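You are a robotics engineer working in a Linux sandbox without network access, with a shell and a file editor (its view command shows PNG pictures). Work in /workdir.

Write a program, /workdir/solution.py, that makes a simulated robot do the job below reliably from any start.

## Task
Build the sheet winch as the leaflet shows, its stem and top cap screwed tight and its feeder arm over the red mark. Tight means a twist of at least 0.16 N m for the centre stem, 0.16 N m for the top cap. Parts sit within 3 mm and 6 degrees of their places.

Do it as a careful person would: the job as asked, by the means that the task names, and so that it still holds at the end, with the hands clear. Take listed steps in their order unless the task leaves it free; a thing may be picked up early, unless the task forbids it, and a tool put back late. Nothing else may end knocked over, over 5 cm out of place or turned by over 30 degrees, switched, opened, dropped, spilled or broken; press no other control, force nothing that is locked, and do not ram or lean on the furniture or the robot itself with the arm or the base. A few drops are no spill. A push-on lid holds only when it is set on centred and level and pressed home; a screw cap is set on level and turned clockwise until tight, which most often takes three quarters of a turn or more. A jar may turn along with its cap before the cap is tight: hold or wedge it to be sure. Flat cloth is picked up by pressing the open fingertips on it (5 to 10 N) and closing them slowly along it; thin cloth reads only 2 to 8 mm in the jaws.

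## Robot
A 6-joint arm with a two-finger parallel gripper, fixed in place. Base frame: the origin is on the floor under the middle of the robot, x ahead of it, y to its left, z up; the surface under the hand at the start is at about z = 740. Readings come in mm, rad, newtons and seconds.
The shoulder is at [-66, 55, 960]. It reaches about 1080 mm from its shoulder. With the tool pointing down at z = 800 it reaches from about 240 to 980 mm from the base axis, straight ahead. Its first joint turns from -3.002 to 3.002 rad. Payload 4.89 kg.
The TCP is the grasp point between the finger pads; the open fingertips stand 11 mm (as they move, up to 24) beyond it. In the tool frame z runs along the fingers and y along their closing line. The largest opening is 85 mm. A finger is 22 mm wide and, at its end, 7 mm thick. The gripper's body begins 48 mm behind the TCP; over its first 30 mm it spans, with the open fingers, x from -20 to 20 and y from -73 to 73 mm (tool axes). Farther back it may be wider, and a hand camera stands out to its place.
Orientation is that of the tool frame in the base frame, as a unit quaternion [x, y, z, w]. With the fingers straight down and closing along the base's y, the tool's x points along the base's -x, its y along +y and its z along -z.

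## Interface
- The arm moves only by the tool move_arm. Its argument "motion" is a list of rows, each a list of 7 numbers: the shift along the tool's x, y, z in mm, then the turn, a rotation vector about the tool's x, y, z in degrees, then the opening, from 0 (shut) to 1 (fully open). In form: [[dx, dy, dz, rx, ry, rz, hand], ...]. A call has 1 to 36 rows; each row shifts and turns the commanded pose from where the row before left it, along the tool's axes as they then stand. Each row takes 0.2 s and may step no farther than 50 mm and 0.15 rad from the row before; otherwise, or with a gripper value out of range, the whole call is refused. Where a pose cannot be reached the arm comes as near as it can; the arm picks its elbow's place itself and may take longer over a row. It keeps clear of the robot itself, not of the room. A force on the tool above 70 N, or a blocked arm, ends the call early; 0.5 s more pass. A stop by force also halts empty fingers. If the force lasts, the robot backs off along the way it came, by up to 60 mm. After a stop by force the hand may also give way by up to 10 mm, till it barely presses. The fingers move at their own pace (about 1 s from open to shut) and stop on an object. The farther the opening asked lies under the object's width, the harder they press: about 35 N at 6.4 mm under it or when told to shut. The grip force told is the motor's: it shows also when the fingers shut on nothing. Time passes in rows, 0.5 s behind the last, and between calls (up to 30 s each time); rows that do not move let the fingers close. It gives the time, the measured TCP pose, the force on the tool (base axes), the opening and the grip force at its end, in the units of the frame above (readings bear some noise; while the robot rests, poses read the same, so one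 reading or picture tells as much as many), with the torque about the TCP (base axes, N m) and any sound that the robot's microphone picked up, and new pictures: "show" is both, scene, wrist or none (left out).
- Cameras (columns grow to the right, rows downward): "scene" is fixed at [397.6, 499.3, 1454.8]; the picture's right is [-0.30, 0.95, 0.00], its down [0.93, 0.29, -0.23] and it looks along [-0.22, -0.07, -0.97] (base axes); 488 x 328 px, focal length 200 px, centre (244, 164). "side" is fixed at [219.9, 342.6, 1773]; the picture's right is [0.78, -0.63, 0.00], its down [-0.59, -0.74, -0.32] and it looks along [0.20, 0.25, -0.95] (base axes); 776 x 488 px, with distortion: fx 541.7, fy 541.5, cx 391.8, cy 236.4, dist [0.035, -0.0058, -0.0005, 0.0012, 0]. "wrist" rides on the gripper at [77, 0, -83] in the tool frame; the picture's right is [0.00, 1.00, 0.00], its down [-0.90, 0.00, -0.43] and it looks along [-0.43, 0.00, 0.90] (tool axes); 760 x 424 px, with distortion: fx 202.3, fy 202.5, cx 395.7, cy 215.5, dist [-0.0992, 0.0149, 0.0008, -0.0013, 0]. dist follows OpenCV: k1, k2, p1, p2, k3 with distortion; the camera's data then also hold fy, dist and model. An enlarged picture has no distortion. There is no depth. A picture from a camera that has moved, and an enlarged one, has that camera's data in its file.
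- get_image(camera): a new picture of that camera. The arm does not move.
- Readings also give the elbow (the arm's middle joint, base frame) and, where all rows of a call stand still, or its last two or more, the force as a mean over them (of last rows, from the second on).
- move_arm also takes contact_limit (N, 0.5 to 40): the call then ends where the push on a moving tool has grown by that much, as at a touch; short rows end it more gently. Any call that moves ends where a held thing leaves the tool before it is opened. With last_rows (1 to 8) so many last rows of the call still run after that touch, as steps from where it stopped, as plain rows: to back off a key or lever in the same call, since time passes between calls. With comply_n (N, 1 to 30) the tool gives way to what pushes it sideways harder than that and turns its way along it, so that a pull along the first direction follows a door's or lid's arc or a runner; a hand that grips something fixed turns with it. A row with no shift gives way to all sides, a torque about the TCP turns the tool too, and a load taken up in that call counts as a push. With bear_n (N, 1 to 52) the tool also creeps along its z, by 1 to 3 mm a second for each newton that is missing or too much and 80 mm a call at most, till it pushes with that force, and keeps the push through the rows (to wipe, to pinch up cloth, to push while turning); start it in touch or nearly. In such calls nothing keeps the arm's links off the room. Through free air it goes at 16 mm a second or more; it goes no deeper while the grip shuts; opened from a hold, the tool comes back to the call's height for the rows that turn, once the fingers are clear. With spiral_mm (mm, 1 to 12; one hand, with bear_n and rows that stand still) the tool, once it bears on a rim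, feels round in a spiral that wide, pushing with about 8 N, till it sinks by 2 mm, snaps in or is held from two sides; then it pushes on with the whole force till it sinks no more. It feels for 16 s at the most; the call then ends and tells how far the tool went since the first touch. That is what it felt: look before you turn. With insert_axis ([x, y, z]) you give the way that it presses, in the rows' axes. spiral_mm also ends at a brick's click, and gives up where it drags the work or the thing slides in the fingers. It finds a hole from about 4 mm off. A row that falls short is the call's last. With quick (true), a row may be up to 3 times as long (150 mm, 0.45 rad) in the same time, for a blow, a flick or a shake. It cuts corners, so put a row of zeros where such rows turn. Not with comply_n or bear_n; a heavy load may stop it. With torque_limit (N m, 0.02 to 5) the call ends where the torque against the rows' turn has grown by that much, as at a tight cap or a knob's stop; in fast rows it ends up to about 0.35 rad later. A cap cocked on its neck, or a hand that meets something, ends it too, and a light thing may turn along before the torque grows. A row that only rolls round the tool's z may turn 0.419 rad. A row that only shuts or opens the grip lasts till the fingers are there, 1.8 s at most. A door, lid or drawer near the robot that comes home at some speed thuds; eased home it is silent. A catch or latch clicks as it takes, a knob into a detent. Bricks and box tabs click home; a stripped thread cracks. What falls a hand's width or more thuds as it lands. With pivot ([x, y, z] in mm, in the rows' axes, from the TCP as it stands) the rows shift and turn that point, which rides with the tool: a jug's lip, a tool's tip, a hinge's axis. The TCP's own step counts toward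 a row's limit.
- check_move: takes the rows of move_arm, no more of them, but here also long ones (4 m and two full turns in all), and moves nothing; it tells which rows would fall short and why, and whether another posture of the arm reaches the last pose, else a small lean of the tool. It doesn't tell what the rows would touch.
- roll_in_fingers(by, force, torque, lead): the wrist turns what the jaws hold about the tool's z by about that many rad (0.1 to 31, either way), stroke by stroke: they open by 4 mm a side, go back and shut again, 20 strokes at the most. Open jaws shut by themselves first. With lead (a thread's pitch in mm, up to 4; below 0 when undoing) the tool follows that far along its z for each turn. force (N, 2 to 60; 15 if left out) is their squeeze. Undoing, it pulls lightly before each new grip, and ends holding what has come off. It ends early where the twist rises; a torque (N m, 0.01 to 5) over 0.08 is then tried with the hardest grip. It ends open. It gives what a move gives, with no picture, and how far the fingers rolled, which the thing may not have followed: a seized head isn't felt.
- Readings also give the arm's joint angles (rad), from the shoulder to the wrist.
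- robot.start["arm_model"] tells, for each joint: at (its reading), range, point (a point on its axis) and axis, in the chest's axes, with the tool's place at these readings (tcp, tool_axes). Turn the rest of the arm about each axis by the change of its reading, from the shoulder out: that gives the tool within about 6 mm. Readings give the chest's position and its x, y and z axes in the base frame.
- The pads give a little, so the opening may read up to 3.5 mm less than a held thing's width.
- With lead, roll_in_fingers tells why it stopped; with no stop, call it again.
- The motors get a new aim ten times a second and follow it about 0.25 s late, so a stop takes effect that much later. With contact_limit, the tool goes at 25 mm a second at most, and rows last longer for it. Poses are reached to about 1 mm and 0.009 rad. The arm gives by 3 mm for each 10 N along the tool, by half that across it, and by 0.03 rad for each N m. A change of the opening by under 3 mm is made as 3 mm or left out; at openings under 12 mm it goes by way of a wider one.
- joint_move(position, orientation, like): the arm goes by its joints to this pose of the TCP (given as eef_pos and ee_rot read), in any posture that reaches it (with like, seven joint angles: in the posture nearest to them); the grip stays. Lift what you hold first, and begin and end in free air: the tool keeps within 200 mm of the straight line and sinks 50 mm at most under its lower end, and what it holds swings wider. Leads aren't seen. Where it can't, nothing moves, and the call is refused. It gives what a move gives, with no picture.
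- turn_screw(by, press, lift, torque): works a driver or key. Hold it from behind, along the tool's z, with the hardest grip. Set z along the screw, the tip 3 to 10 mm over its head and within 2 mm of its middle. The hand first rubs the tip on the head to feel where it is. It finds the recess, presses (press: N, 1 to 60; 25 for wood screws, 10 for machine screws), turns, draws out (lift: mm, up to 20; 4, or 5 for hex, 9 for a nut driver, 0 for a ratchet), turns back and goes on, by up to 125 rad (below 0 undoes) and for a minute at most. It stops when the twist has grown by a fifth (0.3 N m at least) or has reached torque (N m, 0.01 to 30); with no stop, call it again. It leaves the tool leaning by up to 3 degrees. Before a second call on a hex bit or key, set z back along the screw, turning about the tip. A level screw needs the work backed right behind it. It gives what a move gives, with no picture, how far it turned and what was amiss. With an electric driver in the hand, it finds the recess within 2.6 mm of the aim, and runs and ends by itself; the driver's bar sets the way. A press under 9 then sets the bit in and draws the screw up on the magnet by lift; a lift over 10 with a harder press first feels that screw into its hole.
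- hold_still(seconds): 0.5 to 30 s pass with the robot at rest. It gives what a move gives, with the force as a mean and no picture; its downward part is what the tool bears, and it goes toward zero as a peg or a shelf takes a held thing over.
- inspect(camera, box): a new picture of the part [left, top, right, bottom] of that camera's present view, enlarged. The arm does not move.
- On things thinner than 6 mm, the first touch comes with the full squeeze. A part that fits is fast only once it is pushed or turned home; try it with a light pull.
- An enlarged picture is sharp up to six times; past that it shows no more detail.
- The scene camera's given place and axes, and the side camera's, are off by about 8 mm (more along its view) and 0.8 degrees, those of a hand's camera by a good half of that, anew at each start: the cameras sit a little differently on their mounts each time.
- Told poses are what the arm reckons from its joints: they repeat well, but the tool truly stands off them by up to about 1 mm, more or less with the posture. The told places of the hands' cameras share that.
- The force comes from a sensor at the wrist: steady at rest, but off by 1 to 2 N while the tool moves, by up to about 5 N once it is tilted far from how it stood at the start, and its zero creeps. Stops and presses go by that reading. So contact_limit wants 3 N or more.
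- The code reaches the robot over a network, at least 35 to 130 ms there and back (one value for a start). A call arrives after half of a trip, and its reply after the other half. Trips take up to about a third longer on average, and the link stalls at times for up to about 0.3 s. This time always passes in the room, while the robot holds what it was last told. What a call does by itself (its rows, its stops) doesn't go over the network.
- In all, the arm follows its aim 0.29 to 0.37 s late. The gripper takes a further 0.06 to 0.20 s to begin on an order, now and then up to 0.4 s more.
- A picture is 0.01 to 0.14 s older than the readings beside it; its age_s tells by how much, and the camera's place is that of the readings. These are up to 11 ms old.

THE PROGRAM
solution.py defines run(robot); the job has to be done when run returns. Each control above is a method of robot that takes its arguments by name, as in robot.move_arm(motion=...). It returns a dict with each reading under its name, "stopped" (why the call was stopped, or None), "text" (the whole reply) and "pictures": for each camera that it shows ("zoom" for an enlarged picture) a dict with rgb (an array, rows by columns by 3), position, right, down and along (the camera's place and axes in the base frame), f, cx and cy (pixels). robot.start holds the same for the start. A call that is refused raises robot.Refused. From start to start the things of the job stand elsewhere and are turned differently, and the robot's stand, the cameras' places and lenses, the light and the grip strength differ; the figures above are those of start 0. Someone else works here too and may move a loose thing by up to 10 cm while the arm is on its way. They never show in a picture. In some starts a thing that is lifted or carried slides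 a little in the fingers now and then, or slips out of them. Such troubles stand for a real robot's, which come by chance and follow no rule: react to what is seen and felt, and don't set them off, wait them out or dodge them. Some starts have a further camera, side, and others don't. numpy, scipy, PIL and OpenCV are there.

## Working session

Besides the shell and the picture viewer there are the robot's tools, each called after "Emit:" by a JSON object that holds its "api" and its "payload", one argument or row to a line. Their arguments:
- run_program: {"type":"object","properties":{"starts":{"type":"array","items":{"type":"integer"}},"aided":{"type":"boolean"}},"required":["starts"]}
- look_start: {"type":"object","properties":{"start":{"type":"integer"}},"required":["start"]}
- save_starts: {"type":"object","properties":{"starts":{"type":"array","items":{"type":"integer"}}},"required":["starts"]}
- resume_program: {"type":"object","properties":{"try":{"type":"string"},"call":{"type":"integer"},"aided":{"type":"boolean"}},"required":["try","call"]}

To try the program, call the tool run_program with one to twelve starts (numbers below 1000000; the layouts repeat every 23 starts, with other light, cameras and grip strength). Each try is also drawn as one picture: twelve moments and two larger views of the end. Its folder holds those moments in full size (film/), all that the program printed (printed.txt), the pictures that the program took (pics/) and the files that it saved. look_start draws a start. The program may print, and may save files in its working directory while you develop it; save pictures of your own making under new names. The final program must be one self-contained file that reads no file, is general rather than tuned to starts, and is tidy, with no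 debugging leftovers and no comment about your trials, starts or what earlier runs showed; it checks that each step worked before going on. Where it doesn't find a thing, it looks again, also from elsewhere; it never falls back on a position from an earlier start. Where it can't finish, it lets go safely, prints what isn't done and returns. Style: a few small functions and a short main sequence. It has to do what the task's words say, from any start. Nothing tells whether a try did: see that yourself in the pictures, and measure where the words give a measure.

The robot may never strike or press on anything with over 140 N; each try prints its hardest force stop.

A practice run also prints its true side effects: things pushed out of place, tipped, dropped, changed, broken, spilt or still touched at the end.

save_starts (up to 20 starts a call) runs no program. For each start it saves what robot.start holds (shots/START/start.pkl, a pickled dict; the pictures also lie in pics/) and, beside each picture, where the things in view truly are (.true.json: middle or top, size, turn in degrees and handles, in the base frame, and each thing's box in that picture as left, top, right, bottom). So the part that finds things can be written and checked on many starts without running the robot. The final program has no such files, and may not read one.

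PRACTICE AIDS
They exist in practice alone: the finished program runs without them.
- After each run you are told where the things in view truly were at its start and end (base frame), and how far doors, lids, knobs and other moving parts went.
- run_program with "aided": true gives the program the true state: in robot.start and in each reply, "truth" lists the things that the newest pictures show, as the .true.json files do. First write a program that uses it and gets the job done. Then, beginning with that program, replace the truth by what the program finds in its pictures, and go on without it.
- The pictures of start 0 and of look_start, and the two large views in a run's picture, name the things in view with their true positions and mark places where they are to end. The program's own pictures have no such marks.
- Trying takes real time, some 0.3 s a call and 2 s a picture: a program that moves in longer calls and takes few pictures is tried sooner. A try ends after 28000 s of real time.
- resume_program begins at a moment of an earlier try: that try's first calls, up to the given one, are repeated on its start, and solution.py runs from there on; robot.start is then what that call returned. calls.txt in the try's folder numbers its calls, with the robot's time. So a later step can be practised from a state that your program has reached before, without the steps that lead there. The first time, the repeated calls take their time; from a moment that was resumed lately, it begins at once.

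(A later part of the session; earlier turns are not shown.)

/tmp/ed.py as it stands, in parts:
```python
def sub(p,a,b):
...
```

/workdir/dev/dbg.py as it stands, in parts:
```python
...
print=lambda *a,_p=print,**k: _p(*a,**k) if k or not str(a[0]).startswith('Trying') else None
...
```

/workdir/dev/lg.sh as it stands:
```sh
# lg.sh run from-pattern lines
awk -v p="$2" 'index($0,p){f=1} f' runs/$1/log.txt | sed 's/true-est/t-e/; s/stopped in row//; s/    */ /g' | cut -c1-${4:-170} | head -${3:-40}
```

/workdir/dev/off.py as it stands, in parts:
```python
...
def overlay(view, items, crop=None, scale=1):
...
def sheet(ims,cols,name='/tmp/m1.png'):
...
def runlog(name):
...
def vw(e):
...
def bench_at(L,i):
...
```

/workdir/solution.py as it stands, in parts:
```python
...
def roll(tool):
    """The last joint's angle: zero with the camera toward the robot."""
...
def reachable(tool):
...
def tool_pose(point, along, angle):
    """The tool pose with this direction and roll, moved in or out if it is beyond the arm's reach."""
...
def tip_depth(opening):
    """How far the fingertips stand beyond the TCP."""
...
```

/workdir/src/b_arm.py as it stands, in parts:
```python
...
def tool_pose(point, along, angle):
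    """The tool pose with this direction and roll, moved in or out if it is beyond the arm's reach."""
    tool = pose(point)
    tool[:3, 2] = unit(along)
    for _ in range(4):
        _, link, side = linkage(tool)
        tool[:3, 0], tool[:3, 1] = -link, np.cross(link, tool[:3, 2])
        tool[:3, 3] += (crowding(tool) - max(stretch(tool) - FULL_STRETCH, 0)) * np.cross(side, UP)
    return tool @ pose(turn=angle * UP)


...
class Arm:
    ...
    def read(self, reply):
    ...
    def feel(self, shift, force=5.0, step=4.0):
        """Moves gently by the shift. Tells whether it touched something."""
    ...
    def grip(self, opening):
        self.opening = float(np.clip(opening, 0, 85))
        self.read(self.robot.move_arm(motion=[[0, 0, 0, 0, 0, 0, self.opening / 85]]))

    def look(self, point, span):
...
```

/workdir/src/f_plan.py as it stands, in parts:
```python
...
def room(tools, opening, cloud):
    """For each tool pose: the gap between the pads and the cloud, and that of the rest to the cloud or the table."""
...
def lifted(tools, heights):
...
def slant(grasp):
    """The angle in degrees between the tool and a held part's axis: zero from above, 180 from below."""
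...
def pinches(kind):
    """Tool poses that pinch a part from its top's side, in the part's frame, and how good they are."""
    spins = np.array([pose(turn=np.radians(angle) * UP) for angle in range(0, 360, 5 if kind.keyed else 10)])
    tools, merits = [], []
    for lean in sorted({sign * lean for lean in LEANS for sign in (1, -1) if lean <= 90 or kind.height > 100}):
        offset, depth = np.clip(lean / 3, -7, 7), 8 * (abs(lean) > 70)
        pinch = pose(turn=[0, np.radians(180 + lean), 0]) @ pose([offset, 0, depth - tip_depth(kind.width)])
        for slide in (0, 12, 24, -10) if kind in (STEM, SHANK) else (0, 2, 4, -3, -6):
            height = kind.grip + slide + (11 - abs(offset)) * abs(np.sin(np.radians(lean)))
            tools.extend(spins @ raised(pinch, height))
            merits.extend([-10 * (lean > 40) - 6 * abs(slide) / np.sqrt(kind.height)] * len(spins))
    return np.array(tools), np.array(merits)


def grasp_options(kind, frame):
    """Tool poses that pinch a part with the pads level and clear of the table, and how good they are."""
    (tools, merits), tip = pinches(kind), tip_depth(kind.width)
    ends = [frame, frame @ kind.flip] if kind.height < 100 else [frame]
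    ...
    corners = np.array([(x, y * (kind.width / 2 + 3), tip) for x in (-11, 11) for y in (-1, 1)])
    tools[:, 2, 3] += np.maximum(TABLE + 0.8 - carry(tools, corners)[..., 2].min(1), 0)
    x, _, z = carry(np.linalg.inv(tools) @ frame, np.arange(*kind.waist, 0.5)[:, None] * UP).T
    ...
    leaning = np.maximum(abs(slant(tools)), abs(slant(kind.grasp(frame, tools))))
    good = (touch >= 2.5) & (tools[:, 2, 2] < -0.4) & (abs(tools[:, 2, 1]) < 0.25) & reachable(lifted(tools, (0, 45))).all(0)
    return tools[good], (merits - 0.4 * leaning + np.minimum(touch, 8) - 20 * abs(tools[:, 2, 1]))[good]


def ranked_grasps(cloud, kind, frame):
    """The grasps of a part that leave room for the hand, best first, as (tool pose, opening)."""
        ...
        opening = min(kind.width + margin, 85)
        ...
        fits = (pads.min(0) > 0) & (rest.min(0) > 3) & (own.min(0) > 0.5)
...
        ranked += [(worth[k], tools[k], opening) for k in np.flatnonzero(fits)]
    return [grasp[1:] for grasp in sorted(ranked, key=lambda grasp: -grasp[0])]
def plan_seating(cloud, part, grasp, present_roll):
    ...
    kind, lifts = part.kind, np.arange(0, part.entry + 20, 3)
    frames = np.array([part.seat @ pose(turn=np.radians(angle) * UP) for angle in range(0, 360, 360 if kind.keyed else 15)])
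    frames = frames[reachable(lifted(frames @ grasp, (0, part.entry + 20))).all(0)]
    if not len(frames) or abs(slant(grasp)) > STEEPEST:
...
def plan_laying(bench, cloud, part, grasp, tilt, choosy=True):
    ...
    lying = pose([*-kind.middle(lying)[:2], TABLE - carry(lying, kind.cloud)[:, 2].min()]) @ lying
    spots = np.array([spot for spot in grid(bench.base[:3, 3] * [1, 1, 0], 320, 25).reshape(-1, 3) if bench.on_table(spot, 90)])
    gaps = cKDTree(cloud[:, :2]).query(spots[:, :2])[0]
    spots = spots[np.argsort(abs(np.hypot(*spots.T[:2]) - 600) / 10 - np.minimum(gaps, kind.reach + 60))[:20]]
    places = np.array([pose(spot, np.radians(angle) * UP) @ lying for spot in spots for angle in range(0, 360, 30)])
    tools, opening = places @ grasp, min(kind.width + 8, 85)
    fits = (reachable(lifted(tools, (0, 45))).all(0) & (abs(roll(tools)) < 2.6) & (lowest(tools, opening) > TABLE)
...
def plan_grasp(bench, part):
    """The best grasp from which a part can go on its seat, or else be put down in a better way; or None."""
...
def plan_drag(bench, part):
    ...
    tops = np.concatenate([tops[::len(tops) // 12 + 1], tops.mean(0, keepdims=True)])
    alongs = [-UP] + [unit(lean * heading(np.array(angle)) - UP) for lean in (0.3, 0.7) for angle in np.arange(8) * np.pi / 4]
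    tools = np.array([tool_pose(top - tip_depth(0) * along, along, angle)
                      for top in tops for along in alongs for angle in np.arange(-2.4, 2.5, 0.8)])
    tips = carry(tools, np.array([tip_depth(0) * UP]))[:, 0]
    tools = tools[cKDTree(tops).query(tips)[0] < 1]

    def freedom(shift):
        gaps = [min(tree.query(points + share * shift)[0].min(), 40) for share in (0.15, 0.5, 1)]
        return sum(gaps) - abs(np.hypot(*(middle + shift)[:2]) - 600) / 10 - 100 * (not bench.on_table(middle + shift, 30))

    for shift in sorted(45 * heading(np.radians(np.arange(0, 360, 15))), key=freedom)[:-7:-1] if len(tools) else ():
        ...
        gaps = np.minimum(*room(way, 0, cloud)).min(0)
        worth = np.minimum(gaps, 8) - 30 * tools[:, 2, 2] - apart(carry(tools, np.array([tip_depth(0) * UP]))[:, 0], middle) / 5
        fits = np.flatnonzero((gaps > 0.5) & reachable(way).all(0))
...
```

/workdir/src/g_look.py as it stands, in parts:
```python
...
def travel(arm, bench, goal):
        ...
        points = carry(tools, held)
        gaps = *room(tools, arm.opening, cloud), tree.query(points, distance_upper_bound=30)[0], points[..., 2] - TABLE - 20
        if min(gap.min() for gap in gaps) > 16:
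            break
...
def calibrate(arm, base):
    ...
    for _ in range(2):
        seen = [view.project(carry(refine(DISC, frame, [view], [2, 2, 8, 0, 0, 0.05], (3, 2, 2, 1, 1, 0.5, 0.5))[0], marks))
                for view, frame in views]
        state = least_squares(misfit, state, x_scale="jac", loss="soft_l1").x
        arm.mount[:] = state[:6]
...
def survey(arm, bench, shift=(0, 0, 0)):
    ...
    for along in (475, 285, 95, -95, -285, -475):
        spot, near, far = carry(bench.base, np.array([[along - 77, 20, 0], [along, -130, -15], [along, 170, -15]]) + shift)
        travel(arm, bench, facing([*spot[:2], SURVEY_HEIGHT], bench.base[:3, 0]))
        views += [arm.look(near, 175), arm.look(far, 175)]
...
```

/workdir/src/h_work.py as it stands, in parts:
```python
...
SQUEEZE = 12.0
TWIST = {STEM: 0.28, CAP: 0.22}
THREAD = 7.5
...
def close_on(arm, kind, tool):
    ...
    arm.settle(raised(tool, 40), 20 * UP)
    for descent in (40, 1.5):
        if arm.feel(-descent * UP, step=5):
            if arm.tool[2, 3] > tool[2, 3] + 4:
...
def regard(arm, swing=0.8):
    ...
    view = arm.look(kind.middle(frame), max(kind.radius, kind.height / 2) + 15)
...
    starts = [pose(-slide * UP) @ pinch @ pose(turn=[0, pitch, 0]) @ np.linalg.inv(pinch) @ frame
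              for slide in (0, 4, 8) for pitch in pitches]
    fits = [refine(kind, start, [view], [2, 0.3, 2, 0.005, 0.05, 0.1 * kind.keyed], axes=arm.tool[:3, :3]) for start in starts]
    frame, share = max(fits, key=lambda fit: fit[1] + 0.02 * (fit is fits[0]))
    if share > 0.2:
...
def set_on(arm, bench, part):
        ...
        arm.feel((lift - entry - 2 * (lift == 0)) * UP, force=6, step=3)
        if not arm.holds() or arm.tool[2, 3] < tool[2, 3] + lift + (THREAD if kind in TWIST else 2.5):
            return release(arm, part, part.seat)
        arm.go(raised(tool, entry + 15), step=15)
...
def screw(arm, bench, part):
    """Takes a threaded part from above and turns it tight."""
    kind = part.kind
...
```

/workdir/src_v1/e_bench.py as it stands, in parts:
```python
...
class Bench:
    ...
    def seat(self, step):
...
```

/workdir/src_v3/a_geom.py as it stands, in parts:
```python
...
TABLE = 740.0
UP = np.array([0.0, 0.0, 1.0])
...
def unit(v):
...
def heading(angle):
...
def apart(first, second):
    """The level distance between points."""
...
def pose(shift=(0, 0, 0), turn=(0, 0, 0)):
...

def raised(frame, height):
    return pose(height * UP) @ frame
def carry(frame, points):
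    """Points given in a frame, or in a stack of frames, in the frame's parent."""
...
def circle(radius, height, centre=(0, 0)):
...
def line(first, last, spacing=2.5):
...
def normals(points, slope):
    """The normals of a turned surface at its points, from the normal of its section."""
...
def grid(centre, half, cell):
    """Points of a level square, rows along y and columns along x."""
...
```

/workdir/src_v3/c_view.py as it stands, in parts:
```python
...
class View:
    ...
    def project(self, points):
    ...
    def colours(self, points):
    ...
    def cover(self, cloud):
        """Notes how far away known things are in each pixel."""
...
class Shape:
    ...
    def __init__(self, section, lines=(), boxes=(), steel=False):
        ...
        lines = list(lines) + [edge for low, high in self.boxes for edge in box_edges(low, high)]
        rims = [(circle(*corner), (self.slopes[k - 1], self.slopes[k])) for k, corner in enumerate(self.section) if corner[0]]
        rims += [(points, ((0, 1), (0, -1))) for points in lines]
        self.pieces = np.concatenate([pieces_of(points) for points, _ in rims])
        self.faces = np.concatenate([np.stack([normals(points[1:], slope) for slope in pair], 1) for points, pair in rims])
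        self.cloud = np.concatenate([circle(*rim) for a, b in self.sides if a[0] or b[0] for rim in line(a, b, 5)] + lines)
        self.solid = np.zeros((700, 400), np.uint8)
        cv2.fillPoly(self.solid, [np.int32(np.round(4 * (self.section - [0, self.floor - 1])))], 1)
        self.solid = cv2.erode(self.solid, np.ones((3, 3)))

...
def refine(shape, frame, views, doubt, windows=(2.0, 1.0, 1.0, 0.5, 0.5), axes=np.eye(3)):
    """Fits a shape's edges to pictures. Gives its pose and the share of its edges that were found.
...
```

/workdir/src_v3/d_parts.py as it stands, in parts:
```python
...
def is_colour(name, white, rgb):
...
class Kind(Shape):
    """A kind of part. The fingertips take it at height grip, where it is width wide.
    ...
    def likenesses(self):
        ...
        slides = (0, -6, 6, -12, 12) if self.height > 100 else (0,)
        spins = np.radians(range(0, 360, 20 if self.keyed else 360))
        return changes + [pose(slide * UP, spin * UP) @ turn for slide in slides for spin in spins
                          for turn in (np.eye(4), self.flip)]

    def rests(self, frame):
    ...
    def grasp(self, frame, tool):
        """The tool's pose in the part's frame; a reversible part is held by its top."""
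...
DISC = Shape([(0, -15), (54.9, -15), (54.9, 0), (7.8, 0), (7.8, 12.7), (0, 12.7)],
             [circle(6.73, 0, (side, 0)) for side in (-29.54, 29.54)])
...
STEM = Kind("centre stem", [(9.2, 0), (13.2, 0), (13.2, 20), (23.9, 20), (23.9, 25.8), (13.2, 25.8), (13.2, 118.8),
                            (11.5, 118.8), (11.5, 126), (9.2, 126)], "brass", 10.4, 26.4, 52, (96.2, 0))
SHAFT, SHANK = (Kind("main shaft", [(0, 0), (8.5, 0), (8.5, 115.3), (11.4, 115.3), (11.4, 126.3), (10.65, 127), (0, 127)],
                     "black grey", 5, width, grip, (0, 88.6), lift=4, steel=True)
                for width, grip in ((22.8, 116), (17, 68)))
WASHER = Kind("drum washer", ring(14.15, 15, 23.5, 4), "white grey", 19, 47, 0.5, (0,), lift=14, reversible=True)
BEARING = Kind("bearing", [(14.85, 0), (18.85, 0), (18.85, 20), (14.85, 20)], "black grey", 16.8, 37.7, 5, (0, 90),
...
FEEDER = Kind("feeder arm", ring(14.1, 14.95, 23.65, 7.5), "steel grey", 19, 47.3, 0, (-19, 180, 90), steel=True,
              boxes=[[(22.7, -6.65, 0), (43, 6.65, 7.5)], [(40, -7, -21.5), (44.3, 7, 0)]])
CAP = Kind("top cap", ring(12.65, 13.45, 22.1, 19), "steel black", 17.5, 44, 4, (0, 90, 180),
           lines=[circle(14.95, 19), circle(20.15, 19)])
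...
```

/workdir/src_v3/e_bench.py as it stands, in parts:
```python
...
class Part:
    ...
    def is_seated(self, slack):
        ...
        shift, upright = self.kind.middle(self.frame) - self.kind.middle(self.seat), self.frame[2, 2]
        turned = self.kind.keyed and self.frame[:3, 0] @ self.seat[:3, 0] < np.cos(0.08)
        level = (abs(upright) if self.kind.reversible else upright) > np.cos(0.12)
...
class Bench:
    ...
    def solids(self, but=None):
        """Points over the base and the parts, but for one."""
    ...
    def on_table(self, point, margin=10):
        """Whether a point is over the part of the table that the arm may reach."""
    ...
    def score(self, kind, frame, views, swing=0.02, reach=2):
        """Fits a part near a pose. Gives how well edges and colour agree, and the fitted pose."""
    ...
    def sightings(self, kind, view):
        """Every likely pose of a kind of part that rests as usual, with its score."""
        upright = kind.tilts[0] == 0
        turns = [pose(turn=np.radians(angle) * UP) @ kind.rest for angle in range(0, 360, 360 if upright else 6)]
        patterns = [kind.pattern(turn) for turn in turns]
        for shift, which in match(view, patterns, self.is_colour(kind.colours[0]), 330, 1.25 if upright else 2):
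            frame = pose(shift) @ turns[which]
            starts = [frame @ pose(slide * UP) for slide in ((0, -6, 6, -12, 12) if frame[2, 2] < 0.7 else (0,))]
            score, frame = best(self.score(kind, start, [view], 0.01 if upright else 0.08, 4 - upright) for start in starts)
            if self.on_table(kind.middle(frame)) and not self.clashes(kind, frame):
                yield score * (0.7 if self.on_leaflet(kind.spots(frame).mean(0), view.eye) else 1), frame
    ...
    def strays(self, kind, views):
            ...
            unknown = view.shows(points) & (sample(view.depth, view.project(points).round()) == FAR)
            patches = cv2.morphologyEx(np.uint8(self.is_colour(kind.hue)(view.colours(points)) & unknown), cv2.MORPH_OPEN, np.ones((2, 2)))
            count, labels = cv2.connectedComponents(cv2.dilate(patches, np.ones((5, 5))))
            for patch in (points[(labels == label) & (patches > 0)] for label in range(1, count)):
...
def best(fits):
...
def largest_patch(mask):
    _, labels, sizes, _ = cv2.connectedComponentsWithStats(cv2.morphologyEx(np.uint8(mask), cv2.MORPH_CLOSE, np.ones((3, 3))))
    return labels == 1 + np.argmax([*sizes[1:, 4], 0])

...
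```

```bash
cd /workdir && sh dev/lg.sh 023_start32 "== 6" 14 200; echo; sh dev/lg.sh 023_start27 "== 6" 14 200; echo; sh dev/lg.sh 023_start24 "== 4" 14 200; echo; sh dev/lg.sh 023_start33 "== 1" 22 200; echo; sh dev/lg.sh 023_start27 "== 10" 12 200
```

```text
[  619  1121] == 6 drum washer
[  627  1131] ident drum washer exp [533. 260. 754.] 1.23 tilt 1 t-e [ 1.2  1.2 -0.2] tilt 0 yaw -71.0 z [754.0, 758.0] (0s)
[  640  1149] stop:  1: the held thing left the tool; the commanded pose is now the measured one F [ 0. 0.5 -0.3] z 780.2 w 35.3 
[  646  1155] !! TROUBLE the fingers did not get hold of the drum washer
[  654  1165] ident drum washer exp [534. 261. 754.] 1.22 tilt 1 t-e [ 1.1  1.4 -0.2] tilt 0 yaw -71.0 z [754.0, 758.0] (0s)
[  674  1187] !! TROUBLE the fingers did not get hold of the drum washer
[  683  1204] ident drum washer exp [535. 259. 754.] 0.94 tilt 1 t-e [ 0.7  1.4 -0.3] tilt 0 yaw -79.0 z [754.0, 758.0] (5s)
[  707  1230] picked slant -0.0 tool 0.5 open 61 w 46.8 roll 1.09 grasp [-1. 0.2 21. ] score 0.85 t-e [ 0.2  1.1 -0.2] tilt 0 yaw -79.0 z [754.0, 758.0]
[  711  1237] in hand: moved [-1.  -0.5  0.8] slant 0.7 share 0.78/0.79 t-e [-0.1  1.2  0.7] tilt 1 yaw -95.0 z [921.0, 926.0]
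[  720  1251] stop:  14: touch F [ 2.9 -0.7 -1.2] z 896.5 w 46.8 
[  724  1257] in hand: moved [-0.1  0.  -1.2] slant 19.9 share 0.45/0.77 t-e [-0.2  0.3 -0.4] tilt 21 yaw -96.0 z [910.0, 937.0]
[  736  1273] released z 856.9 tilt 0 F [-0.3  0.  -1.2]
[  746  1286] ident drum washer exp [589. 109. 788.] 1.02 tilt 1 t-e [ 0.2  0.9 -0.4] tilt 0 yaw -109.0 z [788.0, 792.0] (0s)
[  746  1286] == 7 bearing

[  487 995] == 6 drum washer
[  495  1005] ident drum washer exp [238. 617. 754.] 1.21 tilt 0 t-e [-0.3  0.4 -0.1] tilt 0 yaw -10.0 z [754.0, 758.0] (0s)
[  509  1026] picked slant 0.0 tool 0.2 open 61 w 46.8 roll 0.01 grasp [-0.5 -0.  22.3] score 0.86 t-e [-0.1  0.2 -0.1] tilt 0 yaw -10.0 z [754.0, 758.0]
[  513  1032] stop:  11: the held thing left the tool; the commanded pose is now the measured one F [ 0. 0.  -0.1] z 943.4 w 34.9 
[  513  1032] !! TROUBLE the arm was stopped on its way
[  521  1046] ident drum washer any [498. 407. 740.] 0.91 tilt 0 t-e [-0.6  0.6 -0.1] tilt 0 yaw -48.0 z [740.0, 744.0] (3s)
[  532  1058] stop:  1: the held thing left the tool; the commanded pose is now the measured one F [-0.2 -0.2  1.4] z 766.9 w 35.2 
[  537  1064] !! TROUBLE the fingers did not get hold of the drum washer
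[  545  1077] ident drum washer exp [498. 404. 740.] 0.91 tilt 0 t-e [-0.6  0.7 -0. ] tilt 0 yaw -49.0 z [740.0, 744.0] (2s)
[  561  1094] picked slant 0.5 tool -0.0 open 61 w 46.8 roll -1.08 grasp [-0.5  0.2 22.6] score 0.80 t-e [-0.2  1.1 -0.1] tilt 0 yaw -49.0 z [740.0, 744.0]
[  564  1101] in hand: moved [-0.4  0.6 -0.2] slant 0.3 share 0.81/0.81 t-e [-0.5 -0. 0.3] tilt 1 yaw -36.0 z [920.0, 925.0]
[  575  1118] released z 859.1 tilt 0 F [ 0.4 -0.4 -0.2]
[  584  1128] ident drum washer exp [411. 494. 788.] 0.97 tilt 0 t-e [-0.2  0.2 -1.4] tilt 0 yaw -30.0 z [788.0, 792.0] (0s)
[  584  1128] == 7 bearing

[  257 657] == 4 centre stem
[  265 669] ident centre stem exp [352. 917. 740.] 1.25 tilt 96 t-e [0.6 0.1 0.3] tilt 96 yaw -37.0 z [719.0, 801.0] (0s)
[  279 686] stop:  9: touch F [ 1.9 -0.5  1.6] z 806.2 w 0.0 
[  284 691] dragged centre stem tool 32.6 F [ 2.1 -0.8  0.6]
[  298 723] ident centre stem exp [309. 929. 740.] 0.82 tilt 96 t-e [ 0.3  0.5 -1.1] tilt 96 yaw -38.0 z [719.0, 799.0] (13s)
[  322 746] picked slant 57.1 tool -38.7 open 33.4 w 26.8 roll 0.01 grasp [-16.2  -2.7  64.4] score 0.53 t-e [ 0.5  0.1 -1. ] tilt 96 yaw -38.0 z [719.0, 799.0]
[  329 760] in hand: moved [ 1.2  0.1 -0.3] slant 56.7 share 0.51/0.51 t-e [-0.8 -1.3 -1. ] tilt 1 yaw -17.0 z [799.0, 926.0]
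[  335 769] stop:  8: touch F [-0.7  0.1 -2.5] z 831.0 w 26.8 
[  337 771] released z 831.0 tilt 0 F [-1.4 -0.1  0.7]
[  346 783] ident centre stem exp [480. 495. 762.] 0.87 tilt 0 t-e [0.9 0.2 0.1] tilt 0 yaw -16.0 z [767.0, 893.0] (0s)
[  357 871] roll: fingers rolled: 18.326 | strokes: 7
[  422 894] roll: fingers rolled: 0.314 | strokes: 2 | stopped: the twist at the wrist rose to the torque asked for
[  445 894] stop: the twist at the wrist rose to the torque asked for F [0.3 0.  0.2] z 882.4 w 41.6 
[  452 907] ident centre stem exp [480. 495. 762.] 0.87 tilt 0 t-e [ 0.8 -0.  -0.2] tilt 0 yaw -16.0 z [762.0, 888.0] (0s)

[  128 452] == 1 gear pin
[  137 465] ident gear pin exp [474. 782. 740.] 1.41 tilt 0 t-e [-0.4 -0.4 -0.5] tilt 0 yaw -58.0 z [740.0, 769.0] (0s)
[  152 484] picked slant 0.1 tool -0.0 open 26 w 11.9 roll 0.06 grasp [ 0. 0.1 38.7] score 0.83 t-e [-0.2 -0.5 -0.6] tilt 0 yaw -58.0 z [740.0, 769.0]
[  156 488] stop:  12: the held thing left the tool; the commanded pose is now the measured one F [0.7 1.  0.3] z 839.7 w 0.0 
[  156 488] !! TROUBLE the arm was stopped on its way
[  166 519] ident gear pin any [413. 538. 740.] 0.30 tilt 0 t-e [107.8 -16.9 8.6] tilt 0 yaw -12.0 z [752.0, 781.0] (15s)
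[  176 535] ident gear pin any [436. 515. 740.] 0.09 tilt 90 t-e [ 2.8 38.2  4.8] tilt 0 yaw -12.0 z [752.0, 781.0] (6s)
[  187 552] ident gear pin exp [425. 622. 752.] 0.12 tilt 89 t-e [ 41.1 -76.1 8.2] tilt 0 yaw -12.0 z [752.0, 781.0] (5s)
[  211 590] survey
[  220 610] ident gear pin any [546. 802. 740.] 0.65 tilt 90 t-e [-1.5 -0.6 -0. ] tilt 90 yaw -128.0 z [738.0, 754.0] (9s)
[  245 635] picked slant -77.8 tool 12.0 open 26 w 11.9 roll -1.55 grasp [ 2.9 22.5 28. ] score 0.38 t-e [-1.2 -0.7 -0.1] tilt 90 yaw -128.0 z [738.0, 754.0]
[  245 635] !! TROUBLE the gear pin has to be taken another way
[  245 636] in hand: moved [ 1.6  0.2 -3.8] slant -88.3 share 0.41/0.45 t-e [ 0.5  1.4 -1.2] tilt 90 yaw -129.0 z [773.0, 788.0]
[  254 650] stop:  10: touch F [0.2 0.4 2. ] z 768.8 w 11.6 
[  255 651] released z 768.8 tilt 90 F [0.1 0.5 0.9]
[  255 651] laid down
[  264 663] ident gear pin exp [525. 281. 740.] 0.74 tilt 90 t-e [ 0.6 -1.  -0. ] tilt 90 yaw 90.0 z [739.0, 753.0] (2s)
[  278 679] picked slant -45.0 tool 45.0 open 26 w 11.6 roll 0.14 grasp [ -0.3 -20.4  39.3] score 0.67 t-e [ 0.6 -1.7 -0.1] tilt 90 yaw 90.0 z [739.0, 753.0]
[  284 688] in hand: moved [-0.9  0.4 -0.5] slant -43.8 share 0.62/0.70 t-e [ 0.4  0.2 -0.7] tilt 178 yaw 149.0 z [781.0, 811.0]
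[  291 697] released z 791.6 tilt 0 F [-0.3 -0.7  2.2]
[  300 711] ident gear pin exp [425. 622. 752.] 1.32 tilt 0 t-e [ 0.1  0.2 -2. ] tilt 180 yaw 134.0 z [752.0, 781.0] (0s)
[  300 711] == 2 gear

[  800  1484] == 10 drum
[  808  1497] ident drum exp [724. 282. 740.] 1.36 tilt 0 t-e [-0.3  0.6 -0.1] tilt 0 yaw 50.0 z [740.0, 850.0] (1s)
[  824  1521] stop:  4: the held thing left the tool; the commanded pose is now the measured one F [ 0.1  0.  -0.4] z 888.4 w 28.1 
[  824  1521] !! TROUBLE the arm was stopped on its way
[  832  1546] ident drum any [725. 288. 740.] 1.05 tilt 0 t-e [-0. 0.3 -0.2] tilt 0 yaw 51.0 z [740.0, 850.0] (15s)
[  856  1568] picked slant 0.2 tool -0.2 open 54 w 40.0 roll 0.05 grasp [  0.6  -0.1 113.3] score 0.75 t-e [-0.2  0.2 -0.3] tilt 0 yaw 51.0 z [740.0, 850.0]
[  860  1577] in hand: moved [ 0.4 -0.4 -0.3] slant 0.3 share 0.83/0.83 t-e [ 0.3  0.1 -0.9] tilt 0 yaw 86.0 z [921.0, 1031.0]
[  877  1603] stop:  13: touch F [ 0.1 -0.5 -2.7] z 876.1 w 40.0 
[  878  1605] released z 876.2 tilt 0 F [ 0.2 -0.6 -0.2]
[  886  1616] ident drum exp [411. 494. 763.] 1.17 tilt 0 t-e [-0. 0.4 -0.2] tilt 0 yaw 86.0 z [763.0, 873.0] (0s)
[  886  1616] == 11 lower jaw
[  895  1626] ident lower jaw exp [537. 130. 740.] 1.35 tilt 0 t-e [-0.6  0.4 -0.7] tilt 0 yaw 16.0 z [740.0, 749.0] (0s)
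```

```bash
cd /workdir && cat > /tmp/a.py <<'E'
exec(open('/workdir/dev/off.py').read())
def at(run,t,k):
    L=runlog(run); i=min((i for i,e in enumerate(L) if e['tag']=='pick' and e['t']>t),default=None); b=bench_at(L,i); return L,i,b,b.parts[k]
for run,t,k in (('023_start32',627,6),('023_start32',654,6),('023_start27',521,6)):
    L,i,b,p=at(run,t,k); T,op=plan_grasp(b,p); print(run,L[i]['t'],p.frame[:3,3],p.frame[:3,2],'plan',T[:3,3],slant(T),op,'look tool',L[i]['tool'][:3,3],L[i]['tool'][:3,2])
E
OMP_NUM_THREADS=1 python /tmp/a.py; grep -E " 6(3[0-9]|4[0-7])\." runs/023_start32/calls.txt
```

```text
023_start32 632.0 [533.77 260.78 754.24] [ 0.01 -0.    1.  ] plan [533.99 260.74 776.4 ] 0.5464063002930071 61 look tool [535.7 261.2 814.8] [-0.01  0.   -1.  ]
023_start32 660.3 [534.91 258.59 754.22] [0.01 0.   1.  ] plan [535.11 258.63 776.37] 0.5255851320714171 61 look tool [535.6 259.4 820.6] [-0.01 -0.01 -1.  ]
023_start27 526.6 [497.56 404.36 740.14] [0.01 0.   1.  ] plan [497.68 404.36 762.59] 0.2808842287234099 61 look tool [497.2 404.3 802.6] [-0.01 -0.   -1.  ]
239 632.0 s move_arm
240 632.1 s inspect
241 633.3 s move_arm
242 634.4 s move_arm
243 635.5 s move_arm
244 638.1 s move_arm
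245 640.2 s move_arm
246 641.6 s move_arm
247 642.5 s move_arm
248 644.1 s move_arm
249 645.6 s move_arm
```

```bash
cd /workdir && cat > /tmp/a.py <<'E'
exec(open('/workdir/dev/off.py').read())
def at(run,t,k):
    L=runlog(run); i=min((i for i,e in enumerate(L) if e['tag'] in('pick','locate') and e['t']>t),default=None); b=bench_at(L,i); return L,i,b,b.parts[k]
for run,t in (('023_start24',266),('023_start25',290),('023_start29',268)):
    L=runlog(run); i=max(i for i,e in enumerate(L) if e['t']<t+3 and 'ident' in e); b=bench_at(L,i); p=b.parts[4]; p.frame=L[i]['ident'][4]; print(run,L[i]['ident'][0],p.frame[:3,3],p.frame[:3,2])
    cloud=b.cloud(but=p); tools,m=grasp_options(STEM,p.frame); print(' options',len(tools),'slants',sorted(set(np.round(slant(STEM.grasp(p.frame,tools))).astype(int).tolist())))
    g=ranked_grasps(cloud,STEM,p.frame); print(' ranked',len(g),sorted(set(int(round(slant(STEM.grasp(p.frame,t)))) for t,o in g)))
    print(' plan',plan_grasp(b,p) is not None)
    ims=[overlay(vw(L[j]),[(STEM,p.frame)]) for j in (i-1,i)]; sheet(ims,2,f'/tmp/m_{run[-2:]}.png')
E
OMP_NUM_THREADS=1 python /tmp/a.py; for s in 1 2 6; do grep -h -A6 "centre stem" runs/015_start$s/log.txt runs/016_start$s/log.txt runs/018_start$s/log.txt 2>/dev/null | grep picked | grep "w 26" | head -1| cut -c1-120; done
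```

```text
023_start24 centre stem [383.75 971.08 766.55] [-0.5  -0.86 -0.11]
 options 102 slants [30, 38, 45, 49, 53, 57, 61, 65, 78, 90]
 ranked 0 []
 plan False
023_start25 centre stem [161.63 701.88 766.63] [-0.07  0.99 -0.11]
 options 123 slants [-135, -120, -105, -90, -78, -65, 65, 78, 90, 105, 120, 135]
 ranked 363 [-135, -120, -105, -90, -78, -65, 65, 78, 90, 105, 120, 135]
 plan True
023_start29 centre stem [ 39.7  842.7  766.64] [-0.18  0.98 -0.11]
 options 72 slants [-135, -120, -105, 105, 120, 135]
 ranked 210 [-135, -120, -105, 105, 120, 135]
 plan True
[  786  1264]   picked slant 53.0 tool -43.5 open 33.4 w 26.8 roll -0.0 grasp [-15.2  -3.3  99.4] score 0.43 true-est [-
[  347   638]   picked slant -78.1 tool 18.4 open 40.4 w 26.6 roll -0.32 grasp [-14.8  -0.1  66.3] score 0.85 true-est [
[  425   726]   picked slant -105.1 tool -8.8 open 40.4 w 26.8 roll -0.27 grasp [-17.5  -0.4  58.5] score 0.64 true-est 
```

View /tmp/m_24.png

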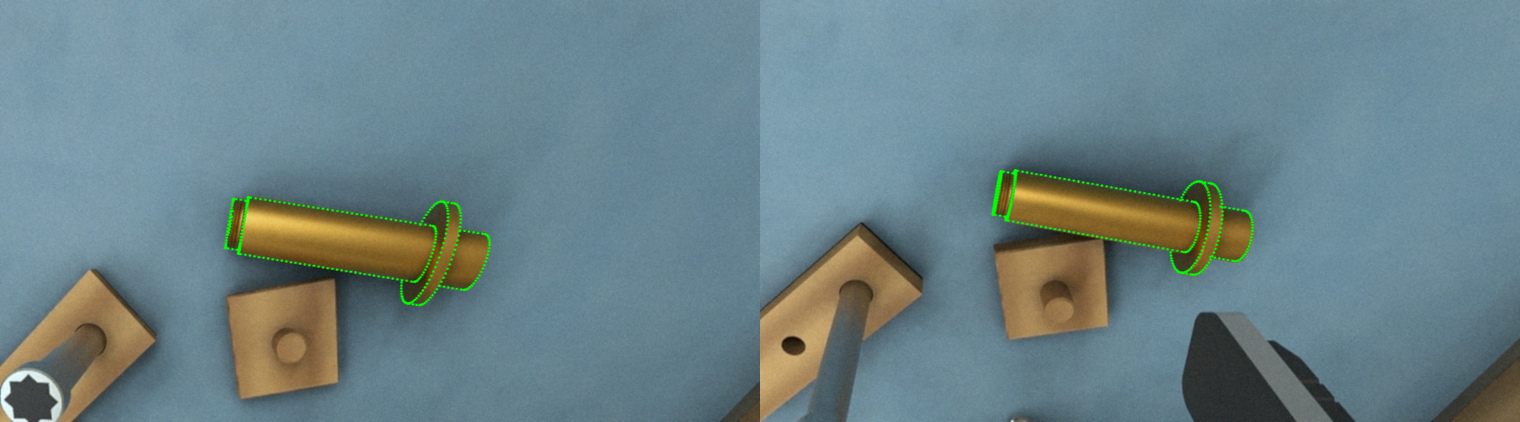

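```bash
cd /workdir && cat > /tmp/e1.py <<'E'
exec(open('/tmp/ed.py').read())
sub('src/h_work.py','TWIST = {STEM: 0.28, CAP: 0.22}','TWISTS = {STEM: (0.25, 0.25, 0.25, 0.21, 0.19), CAP: (0.22, 0.22, 0.22, 0.2, 0.19)}')
s=open('src/h_work.py').read().replace('in TWIST ','in TWISTS ').replace('in TWIST\n','in TWISTS\n'); open('src/h_work.py','w').write(s)
sub('src/h_work.py','''    for _ in range(4):
        stopped = arm.read(arm.robot.roll_in_fingers(by=20, force=20, torque=TWIST[kind], lead=1.5)) or ""''','''    for twist in TWISTS[kind]:
        stopped = arm.read(arm.robot.roll_in_fingers(by=13, force=20, torque=twist, lead=1.5)) or ""''')
sub('src/h_work.py','"""Takes a threaded part from above and turns it tight."""','"""Takes a threaded part from above and turns it tight; a little less so if the fingers slip on it."""')
sub('src/h_work.py','''    for descent in (40, 1.5):
        if arm.feel(-descent * UP, step=5):''','''    for deeper in (0, 1.5):
        if arm.feel((tool[2, 3] - deeper - arm.tool[2, 3]) * UP, step=5):''')
sub('src/b_arm.py','''        self.read(self.robot.move_arm(motion=[[0, 0, 0, 0, 0, 0, self.opening / 85]]))
''','''        if self.read(self.robot.move_arm(motion=[[0, 0, 0, 0, 0, 0, self.opening / 85]])):
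            self.aim = self.tool
''')
sub('src/d_parts.py','19, 47, 0.5, (0,)','19, 47, 0, (0,)')
sub('src/f_plan.py','TABLE + 0.8 -','TABLE + 0.4 -')
E
python /tmp/e1.py; grep -n "TWIST" src/h_work.py; cat > /tmp/a.py <<'E'
exec(open('/workdir/dev/off.py').read())
for s in (23,24,25,26,27,29,30,31,32,33,34):
    L=runlog(f'023_start{s}'); i=len(L)-1; b=bench_at(L,i); b.parts[15].frame=b.parts[15].seat; p=b.parts[14]; p.frame=None
    V=[vw(L[j]) for j in (i-1,i)]; t=time.time()
    for v in V: v.cover(b.solids())
    out=[]
    for d in (0,0.15,-0.15):
        sc,F=b.score(FEEDER,p.seat@pose(turn=d*UP),V); out.append((round(sc,2),round(np.degrees(np.arctan2(F[1,0],F[0,0])-np.arctan2(p.seat[1,0],p.seat[0,0])),1)))
    print(s,out,[x['yaw'] for x in L[i]['truth'] if 'feeder' in x['name']],round(time.time()-t,1))
E
OMP_NUM_THREADS=1 python /tmp/a.py | sed 's/np.float..//g'; awk 'length>120{print FILENAME": "FNR": "length}' src/*.py
```

```text
4:TWISTS = {STEM: (0.25, 0.25, 0.25, 0.21, 0.19), CAP: (0.22, 0.22, 0.22, 0.2, 0.19)}
117:        if not arm.holds() or arm.tool[2, 3] < tool[2, 3] + lift + (THREAD if kind in TWISTS else 2.5):
132:    for twist in TWISTS[kind]:
151:    threaded = part.kind in TWISTS
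23 [((0.07), (-0.1)), ((0.02), (7.8)), ((0.04), (-1.9))] [-45.0] 0.2
24 [((0.14), (-0.3)), ((0.05), (3.3)), ((0.05), (-3.5))] [-45.0] 0.2
25 [((0.1), (-1.8)), ((0.03), (3.8)), ((0.05), (-3.6))] [-47.0] 0.2
26 [((0.08), (0.4)), ((0.04), (9.8)), ((0.03), (-8.7))] [-45.0] 0.2
27 [((0.09), (-0.8)), ((0.04), (7.8)), ((0.03), (-8.4))] [-46.0] 0.3
29 [((0.09), (-1.4)), ((0.04), (8.0)), ((0.06), (-3.1))] [-46.0] 0.3
30 [((0.11), (-0.7)), ((0.03), (9.0)), ((0.03), (-6.0))] [-45.0] 0.2
31 [((0.18), (-1.1)), ((0.07), (7.3)), ((0.06), (-8.3))] [-46.0] 0.2
32 [((0.07), (358.6)), ((0.03), (6.5)), ((0.05), (356.9))] [-92.0] 0.3
33 [((0.09), (-0.1)), ((0.04), (8.5)), ((0.03), (-5.3))] [-45.0] 0.3
34 [((0.14), (-1.4)), ((0.05), (8.2)), ((0.09), (-3.0))] [-46.0] 0.3
src/c_view.py: 80: 126
src/c_view.py: 83: 123
src/c_view.py: 84: 123
src/d_parts.py: 129: 122
src/e_bench.py: 125: 124
src/e_bench.py: 193: 139
src/e_bench.py: 246: 126
src/f_plan.py: 74: 125
src/f_plan.py: 87: 121
src/f_plan.py: 95: 124
src/f_plan.py: 124: 128
src/f_plan.py: 156: 126
src/f_plan.py: 164: 123
src/f_plan.py: 169: 128
src/g_look.py: 21: 124
src/g_look.py: 82: 124
src/g_look.py: 95: 123
src/h_work.py: 60: 121
src/h_work.py: 63: 127
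```

```bash
cd /workdir && cat > /tmp/e1.py <<'E'
exec(open('/tmp/ed.py').read())
sub('src/e_bench.py','np.cos(0.08)','np.cos(0.06)')
sub('src/c_view.py','''        rims = [(circle(*corner), (self.slopes[k - 1], self.slopes[k])) for k, corner in enumerate(self.section) if corner[0]]
''','''        rims = [(circle(*corner), (self.slopes[k - 1], self.slopes[k]))
                for k, corner in enumerate(self.section) if corner[0]]
''')
sub('src/c_view.py','''        self.faces = np.concatenate([np.stack([normals(points[1:], slope) for slope in pair], 1) for points, pair in rims])
        self.cloud = np.concatenate([circle(*rim) for a, b in self.sides if a[0] or b[0] for rim in line(a, b, 5)] + lines)
''','''        self.faces = np.concatenate([np.stack([normals(points[1:], slope) for slope in pair], 1)
                                     for points, pair in rims])
        hoops = [circle(*rim) for a, b in self.sides if a[0] or b[0] for rim in line(a, b, 5)]
        self.cloud = np.concatenate(hoops + lines)
''')
sub('src/d_parts.py','''SHAFT, SHANK = (Kind("main shaft", [(0, 0), (8.5, 0), (8.5, 115.3), (11.4, 115.3), (11.4, 126.3), (10.65, 127), (0, 127)],
                     "black grey", 5, width, grip, (0, 88.6), lift=4, steel=True)
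                for width, grip in ((22.8, 116), (17, 68)))
''','''# The same part twice: taken by its head, and by its shank.
SHAFT, SHANK = (Kind("main shaft", [(0, 0), (8.5, 0), (8.5, 115.3), (11.4, 115.3), (11.4, 126.3), (10.65, 127),
                                    (0, 127)], "black grey", 5, width, grip, (0, 88.6), lift=4, steel=True)
                for width, grip in ((22.8, 116), (17, 68)))
''')
sub('src/e_bench.py','''            starts = [frame @ pose(slide * UP) for slide in ((0, -6, 6, -12, 12) if frame[2, 2] < 0.7 else (0,))]
            score, frame = best(self.score(kind, start, [view], 0.01 if upright else 0.08, 4 - upright) for start in starts)
''','''            starts = [frame @ pose(slide * UP) for slide in ((0, -6, 6, -12, 12) if frame[2, 2] < 0.7 else (0,))]
            score, frame = best(self.score(kind, start, [view], swing, reach) for start in starts)
''')
sub('src/e_bench.py','''        upright = kind.tilts[0] == 0
''','''        upright = kind.tilts[0] == 0
        swing, reach = (0.01, 3) if upright else (0.08, 4)
''')
sub('src/e_bench.py','''            patches = cv2.morphologyEx(np.uint8(self.is_colour(kind.hue)(view.colours(points)) & unknown), cv2.MORPH_OPEN, np.ones((2, 2)))
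''','''            patches = np.uint8(self.is_colour(kind.hue)(view.colours(points)) & unknown)
            patches = cv2.morphologyEx(patches, cv2.MORPH_OPEN, np.ones((2, 2)))
''')
sub('src/e_bench.py','''    _, labels, sizes, _ = cv2.connectedComponentsWithStats(cv2.morphologyEx(np.uint8(mask), cv2.MORPH_CLOSE, np.ones((3, 3))))
''','''    mask = cv2.morphologyEx(np.uint8(mask), cv2.MORPH_CLOSE, np.ones((3, 3)))
    _, labels, sizes, _ = cv2.connectedComponentsWithStats(mask)
''')
sub('src/f_plan.py','''    good = (touch >= 2.5) & (tools[:, 2, 2] < -0.4) & (abs(tools[:, 2, 1]) < 0.25) & reachable(lifted(tools, (0, 45))).all(0)
''','''    good = (touch >= 2.5) & (tools[:, 2, 2] < -0.4) & (abs(tools[:, 2, 1]) < 0.25)
    good &= reachable(lifted(tools, (0, 45))).all(0)
''')
sub('src/f_plan.py','''        worth = merits - abs(margin - 14) / 2 + 3 * np.minimum(pads[1:].min(0), 7) + 0.6 * rest.min(0) - abs(roll(tools))
''','''        ease = 3 * np.minimum(pads[1:].min(0), 7) + 0.6 * rest.min(0)
        worth = merits + ease - abs(margin - 14) / 2 - abs(roll(tools))
''')
sub('src/f_plan.py','''    frames = np.array([part.seat @ pose(turn=np.radians(angle) * UP) for angle in range(0, 360, 360 if kind.keyed else 15)])
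''','''    frames = part.seat @ spins(360 if kind.keyed else 15)
''')
sub('src/f_plan.py','''    spins = np.array([pose(turn=np.radians(angle) * UP) for angle in range(0, 360, 5 if kind.keyed else 10)])
    tools, merits = [], []
''','''    turns, tools, merits = spins(5 if kind.keyed else 10), [], []
''')
sub('src/f_plan.py','tools.extend(spins @','tools.extend(turns @')
sub('src/f_plan.py','* len(spins))','* len(turns))')
sub('src/f_plan.py','''    spots = np.array([spot for spot in grid(bench.base[:3, 3] * [1, 1, 0], 320, 25).reshape(-1, 3) if bench.on_table(spot, 90)])
''','''    spots = grid(bench.base[:3, 3] * [1, 1, 0], 320, 25).reshape(-1, 3)
    spots = spots[[bench.on_table(spot, 90) for spot in spots]]
''')
sub('src/f_plan.py','''    places = np.array([pose(spot, np.radians(angle) * UP) @ lying for spot in spots for angle in range(0, 360, 30)])
''','''    places = np.concatenate([pose(spot) @ spins(30) @ lying for spot in spots])
''')
sub('src/a_geom.py','''def raised(frame, height):''','''def spins(step):
    """Turns all the way round z, in steps of so many degrees."""
    return np.array([pose(turn=np.radians(angle) * UP) for angle in range(0, 360, step)])


def raised(frame, height):''')
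sub('src/d_parts.py','''        spins = np.radians(range(0, 360, 20 if self.keyed else 360))
        return changes + [pose(slide * UP, spin * UP) @ turn for slide in slides for spin in spins
                          for turn in (np.eye(4), self.flip)]
''','''        return changes + [raised(spin, slide) @ turn for slide in slides for spin in spins(20 if self.keyed else 360)
                          for turn in (np.eye(4), self.flip)]
''')
sub('src/e_bench.py','''        turns = [pose(turn=np.radians(angle) * UP) @ kind.rest for angle in range(0, 360, 360 if upright else 6)]
''','''        turns = spins(360 if upright else 6) @ kind.rest
''')
sub('src/f_plan.py','''    alongs = [-UP] + [unit(lean * heading(np.array(angle)) - UP) for lean in (0.3, 0.7) for angle in np.arange(8) * np.pi / 4]
    tools = np.array([tool_pose(top - tip_depth(0) * along, along, angle)
                      for top in tops for along in alongs for angle in np.arange(-2.4, 2.5, 0.8)])
    tips = carry(tools, np.array([tip_depth(0) * UP]))[:, 0]
    tools = tools[cKDTree(tops).query(tips)[0] < 1]
''','''    alongs = [-UP] + [unit(lean * side - UP) for lean in (0.3, 0.7) for side in heading(np.arange(8) * np.pi / 4)]
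    tools = np.array([tool_pose(top - tip_depth(0) * along, along, angle)
                      for top in tops for along in alongs for angle in np.arange(-2.4, 2.5, 0.8)])
    tips = tools[:, :3, 3] + tip_depth(0) * tools[:, :3, 2]
    on_top = cKDTree(tops).query(tips)[0] < 1
    tools, tips = tools[on_top], tips[on_top]
''')
sub('src/f_plan.py','''        return sum(gaps) - abs(np.hypot(*(middle + shift)[:2]) - 600) / 10 - 100 * (not bench.on_table(middle + shift, 30))
''','''        return sum(gaps) - abs(apart(middle + shift, 0) - 600) / 10 - 100 * (not bench.on_table(middle + shift, 30))
''')
sub('src/f_plan.py','apart(carry(tools, np.array([tip_depth(0) * UP]))[:, 0], middle) / 5','apart(tips, middle) / 5')
sub('src/g_look.py','''        gaps = *room(tools, arm.opening, cloud), tree.query(points, distance_upper_bound=30)[0], points[..., 2] - TABLE - 20
''','''        gaps = (*room(tools, arm.opening, cloud), tree.query(points, distance_upper_bound=30)[0],
                points[..., 2] - TABLE - 20)
''')
sub('src/g_look.py','''        seen = [view.project(carry(refine(DISC, frame, [view], [2, 2, 8, 0, 0, 0.05], (3, 2, 2, 1, 1, 0.5, 0.5))[0], marks))
                for view, frame in views]
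''','''        doubt, windows = [2, 2, 8, 0, 0, 0.05], (3, 2, 2, 1, 1, 0.5, 0.5)
        seen = [view.project(carry(refine(DISC, frame, [view], doubt, windows)[0], marks)) for view, frame in views]
''')
sub('src/g_look.py','''        spot, near, far = carry(bench.base, np.array([[along - 77, 20, 0], [along, -130, -15], [along, 170, -15]]) + shift)
''','''        points = np.array([[along - 77, 20, 0], [along, -130, -15], [along, 170, -15]])
        spot, near, far = carry(bench.base, points + shift)
''')
sub('src/h_work.py','''    pitches = np.r_[0, -0.08, 0.08, np.outer(np.arange(0.2, swing if kind.height > 100 else 0.3, 0.12), (-1, 1)).ravel()]
''','''    sizes = np.r_[0.08, np.arange(0.2, swing if kind.height > 100 else 0.3, 0.12)]
    pitches = np.r_[0, np.outer(sizes, (-1, 1)).ravel()]
''')
sub('src/h_work.py','''    fits = [refine(kind, start, [view], [2, 0.3, 2, 0.005, 0.05, 0.1 * kind.keyed], axes=arm.tool[:3, :3]) for start in starts]
''','''    doubt = [2, 0.3, 2, 0.005, 0.05, 0.1 * kind.keyed]
    fits = [refine(kind, start, [view], doubt, axes=arm.tool[:3, :3]) for start in starts]
''')
E
python /tmp/e1.py; awk 'length>120{print FILENAME": "FNR": "length}' src/*.py; cat src/[a-y]_*.py > solution.py; python -m pyflakes solution.py 2>&1 | head; OMP_NUM_THREADS=1 python dev/t31.py; tail -22 src/h_work.py
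```

```text
python3.13: No module named pyflakes
rim grasp (np.float64(45.0), 36) 1.3679327964782715
  drag [-22.58 -38.92   0.  ] [ 0.29  0.   -0.96] [-11.29  -0.01  27.65] 2.7583365440368652
rim2 grasp (np.float64(-33.00000000000001), 26) 0.7206006050109863
  drag [-11.74 -43.44   0.  ] [ 0.  0. -1.] [ 0.    0.   29.58] 2.8545475006103516
disc grasp None 1.8338541984558105
  drag [ -0.1 -45.    0. ] [ 0.  0. -1.] [-4.28 -0.01 28.68] 2.751264810562134
boss grasp None 2.60823917388916
  drag [ -0.1 -45.    0. ] [ 0.  0. -1.] [-4.31 13.39 28.68] 4.0060646533966064
        except (Trouble, arm.robot.Refused) as trouble:
            print(f"Trying again: {trouble}.")
        if part.fitted:
            return
        if arm.time > deadline:
            break
    free_hand(arm, bench, part)
    raise Trouble(f"the {part.kind.name} could not be fitted")


def run(robot):
    arm, done = Arm(robot), 0
    try:
        bench = calibrate(arm, find_base(arm))
        take_stock(arm, bench)
        for part in bench.parts:
            fit(arm, bench, part)
            done += 1
        print("The winch is built.")
    except (Trouble, robot.Refused) as trouble:
        print(f"Stopped: {trouble}. Not fitted: {', '.join(kind.name for kind, *_ in STEPS[done:])}.")
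    arm.follow(path(arm.aim, at_height(arm.aim, SURVEY_HEIGHT)))
```

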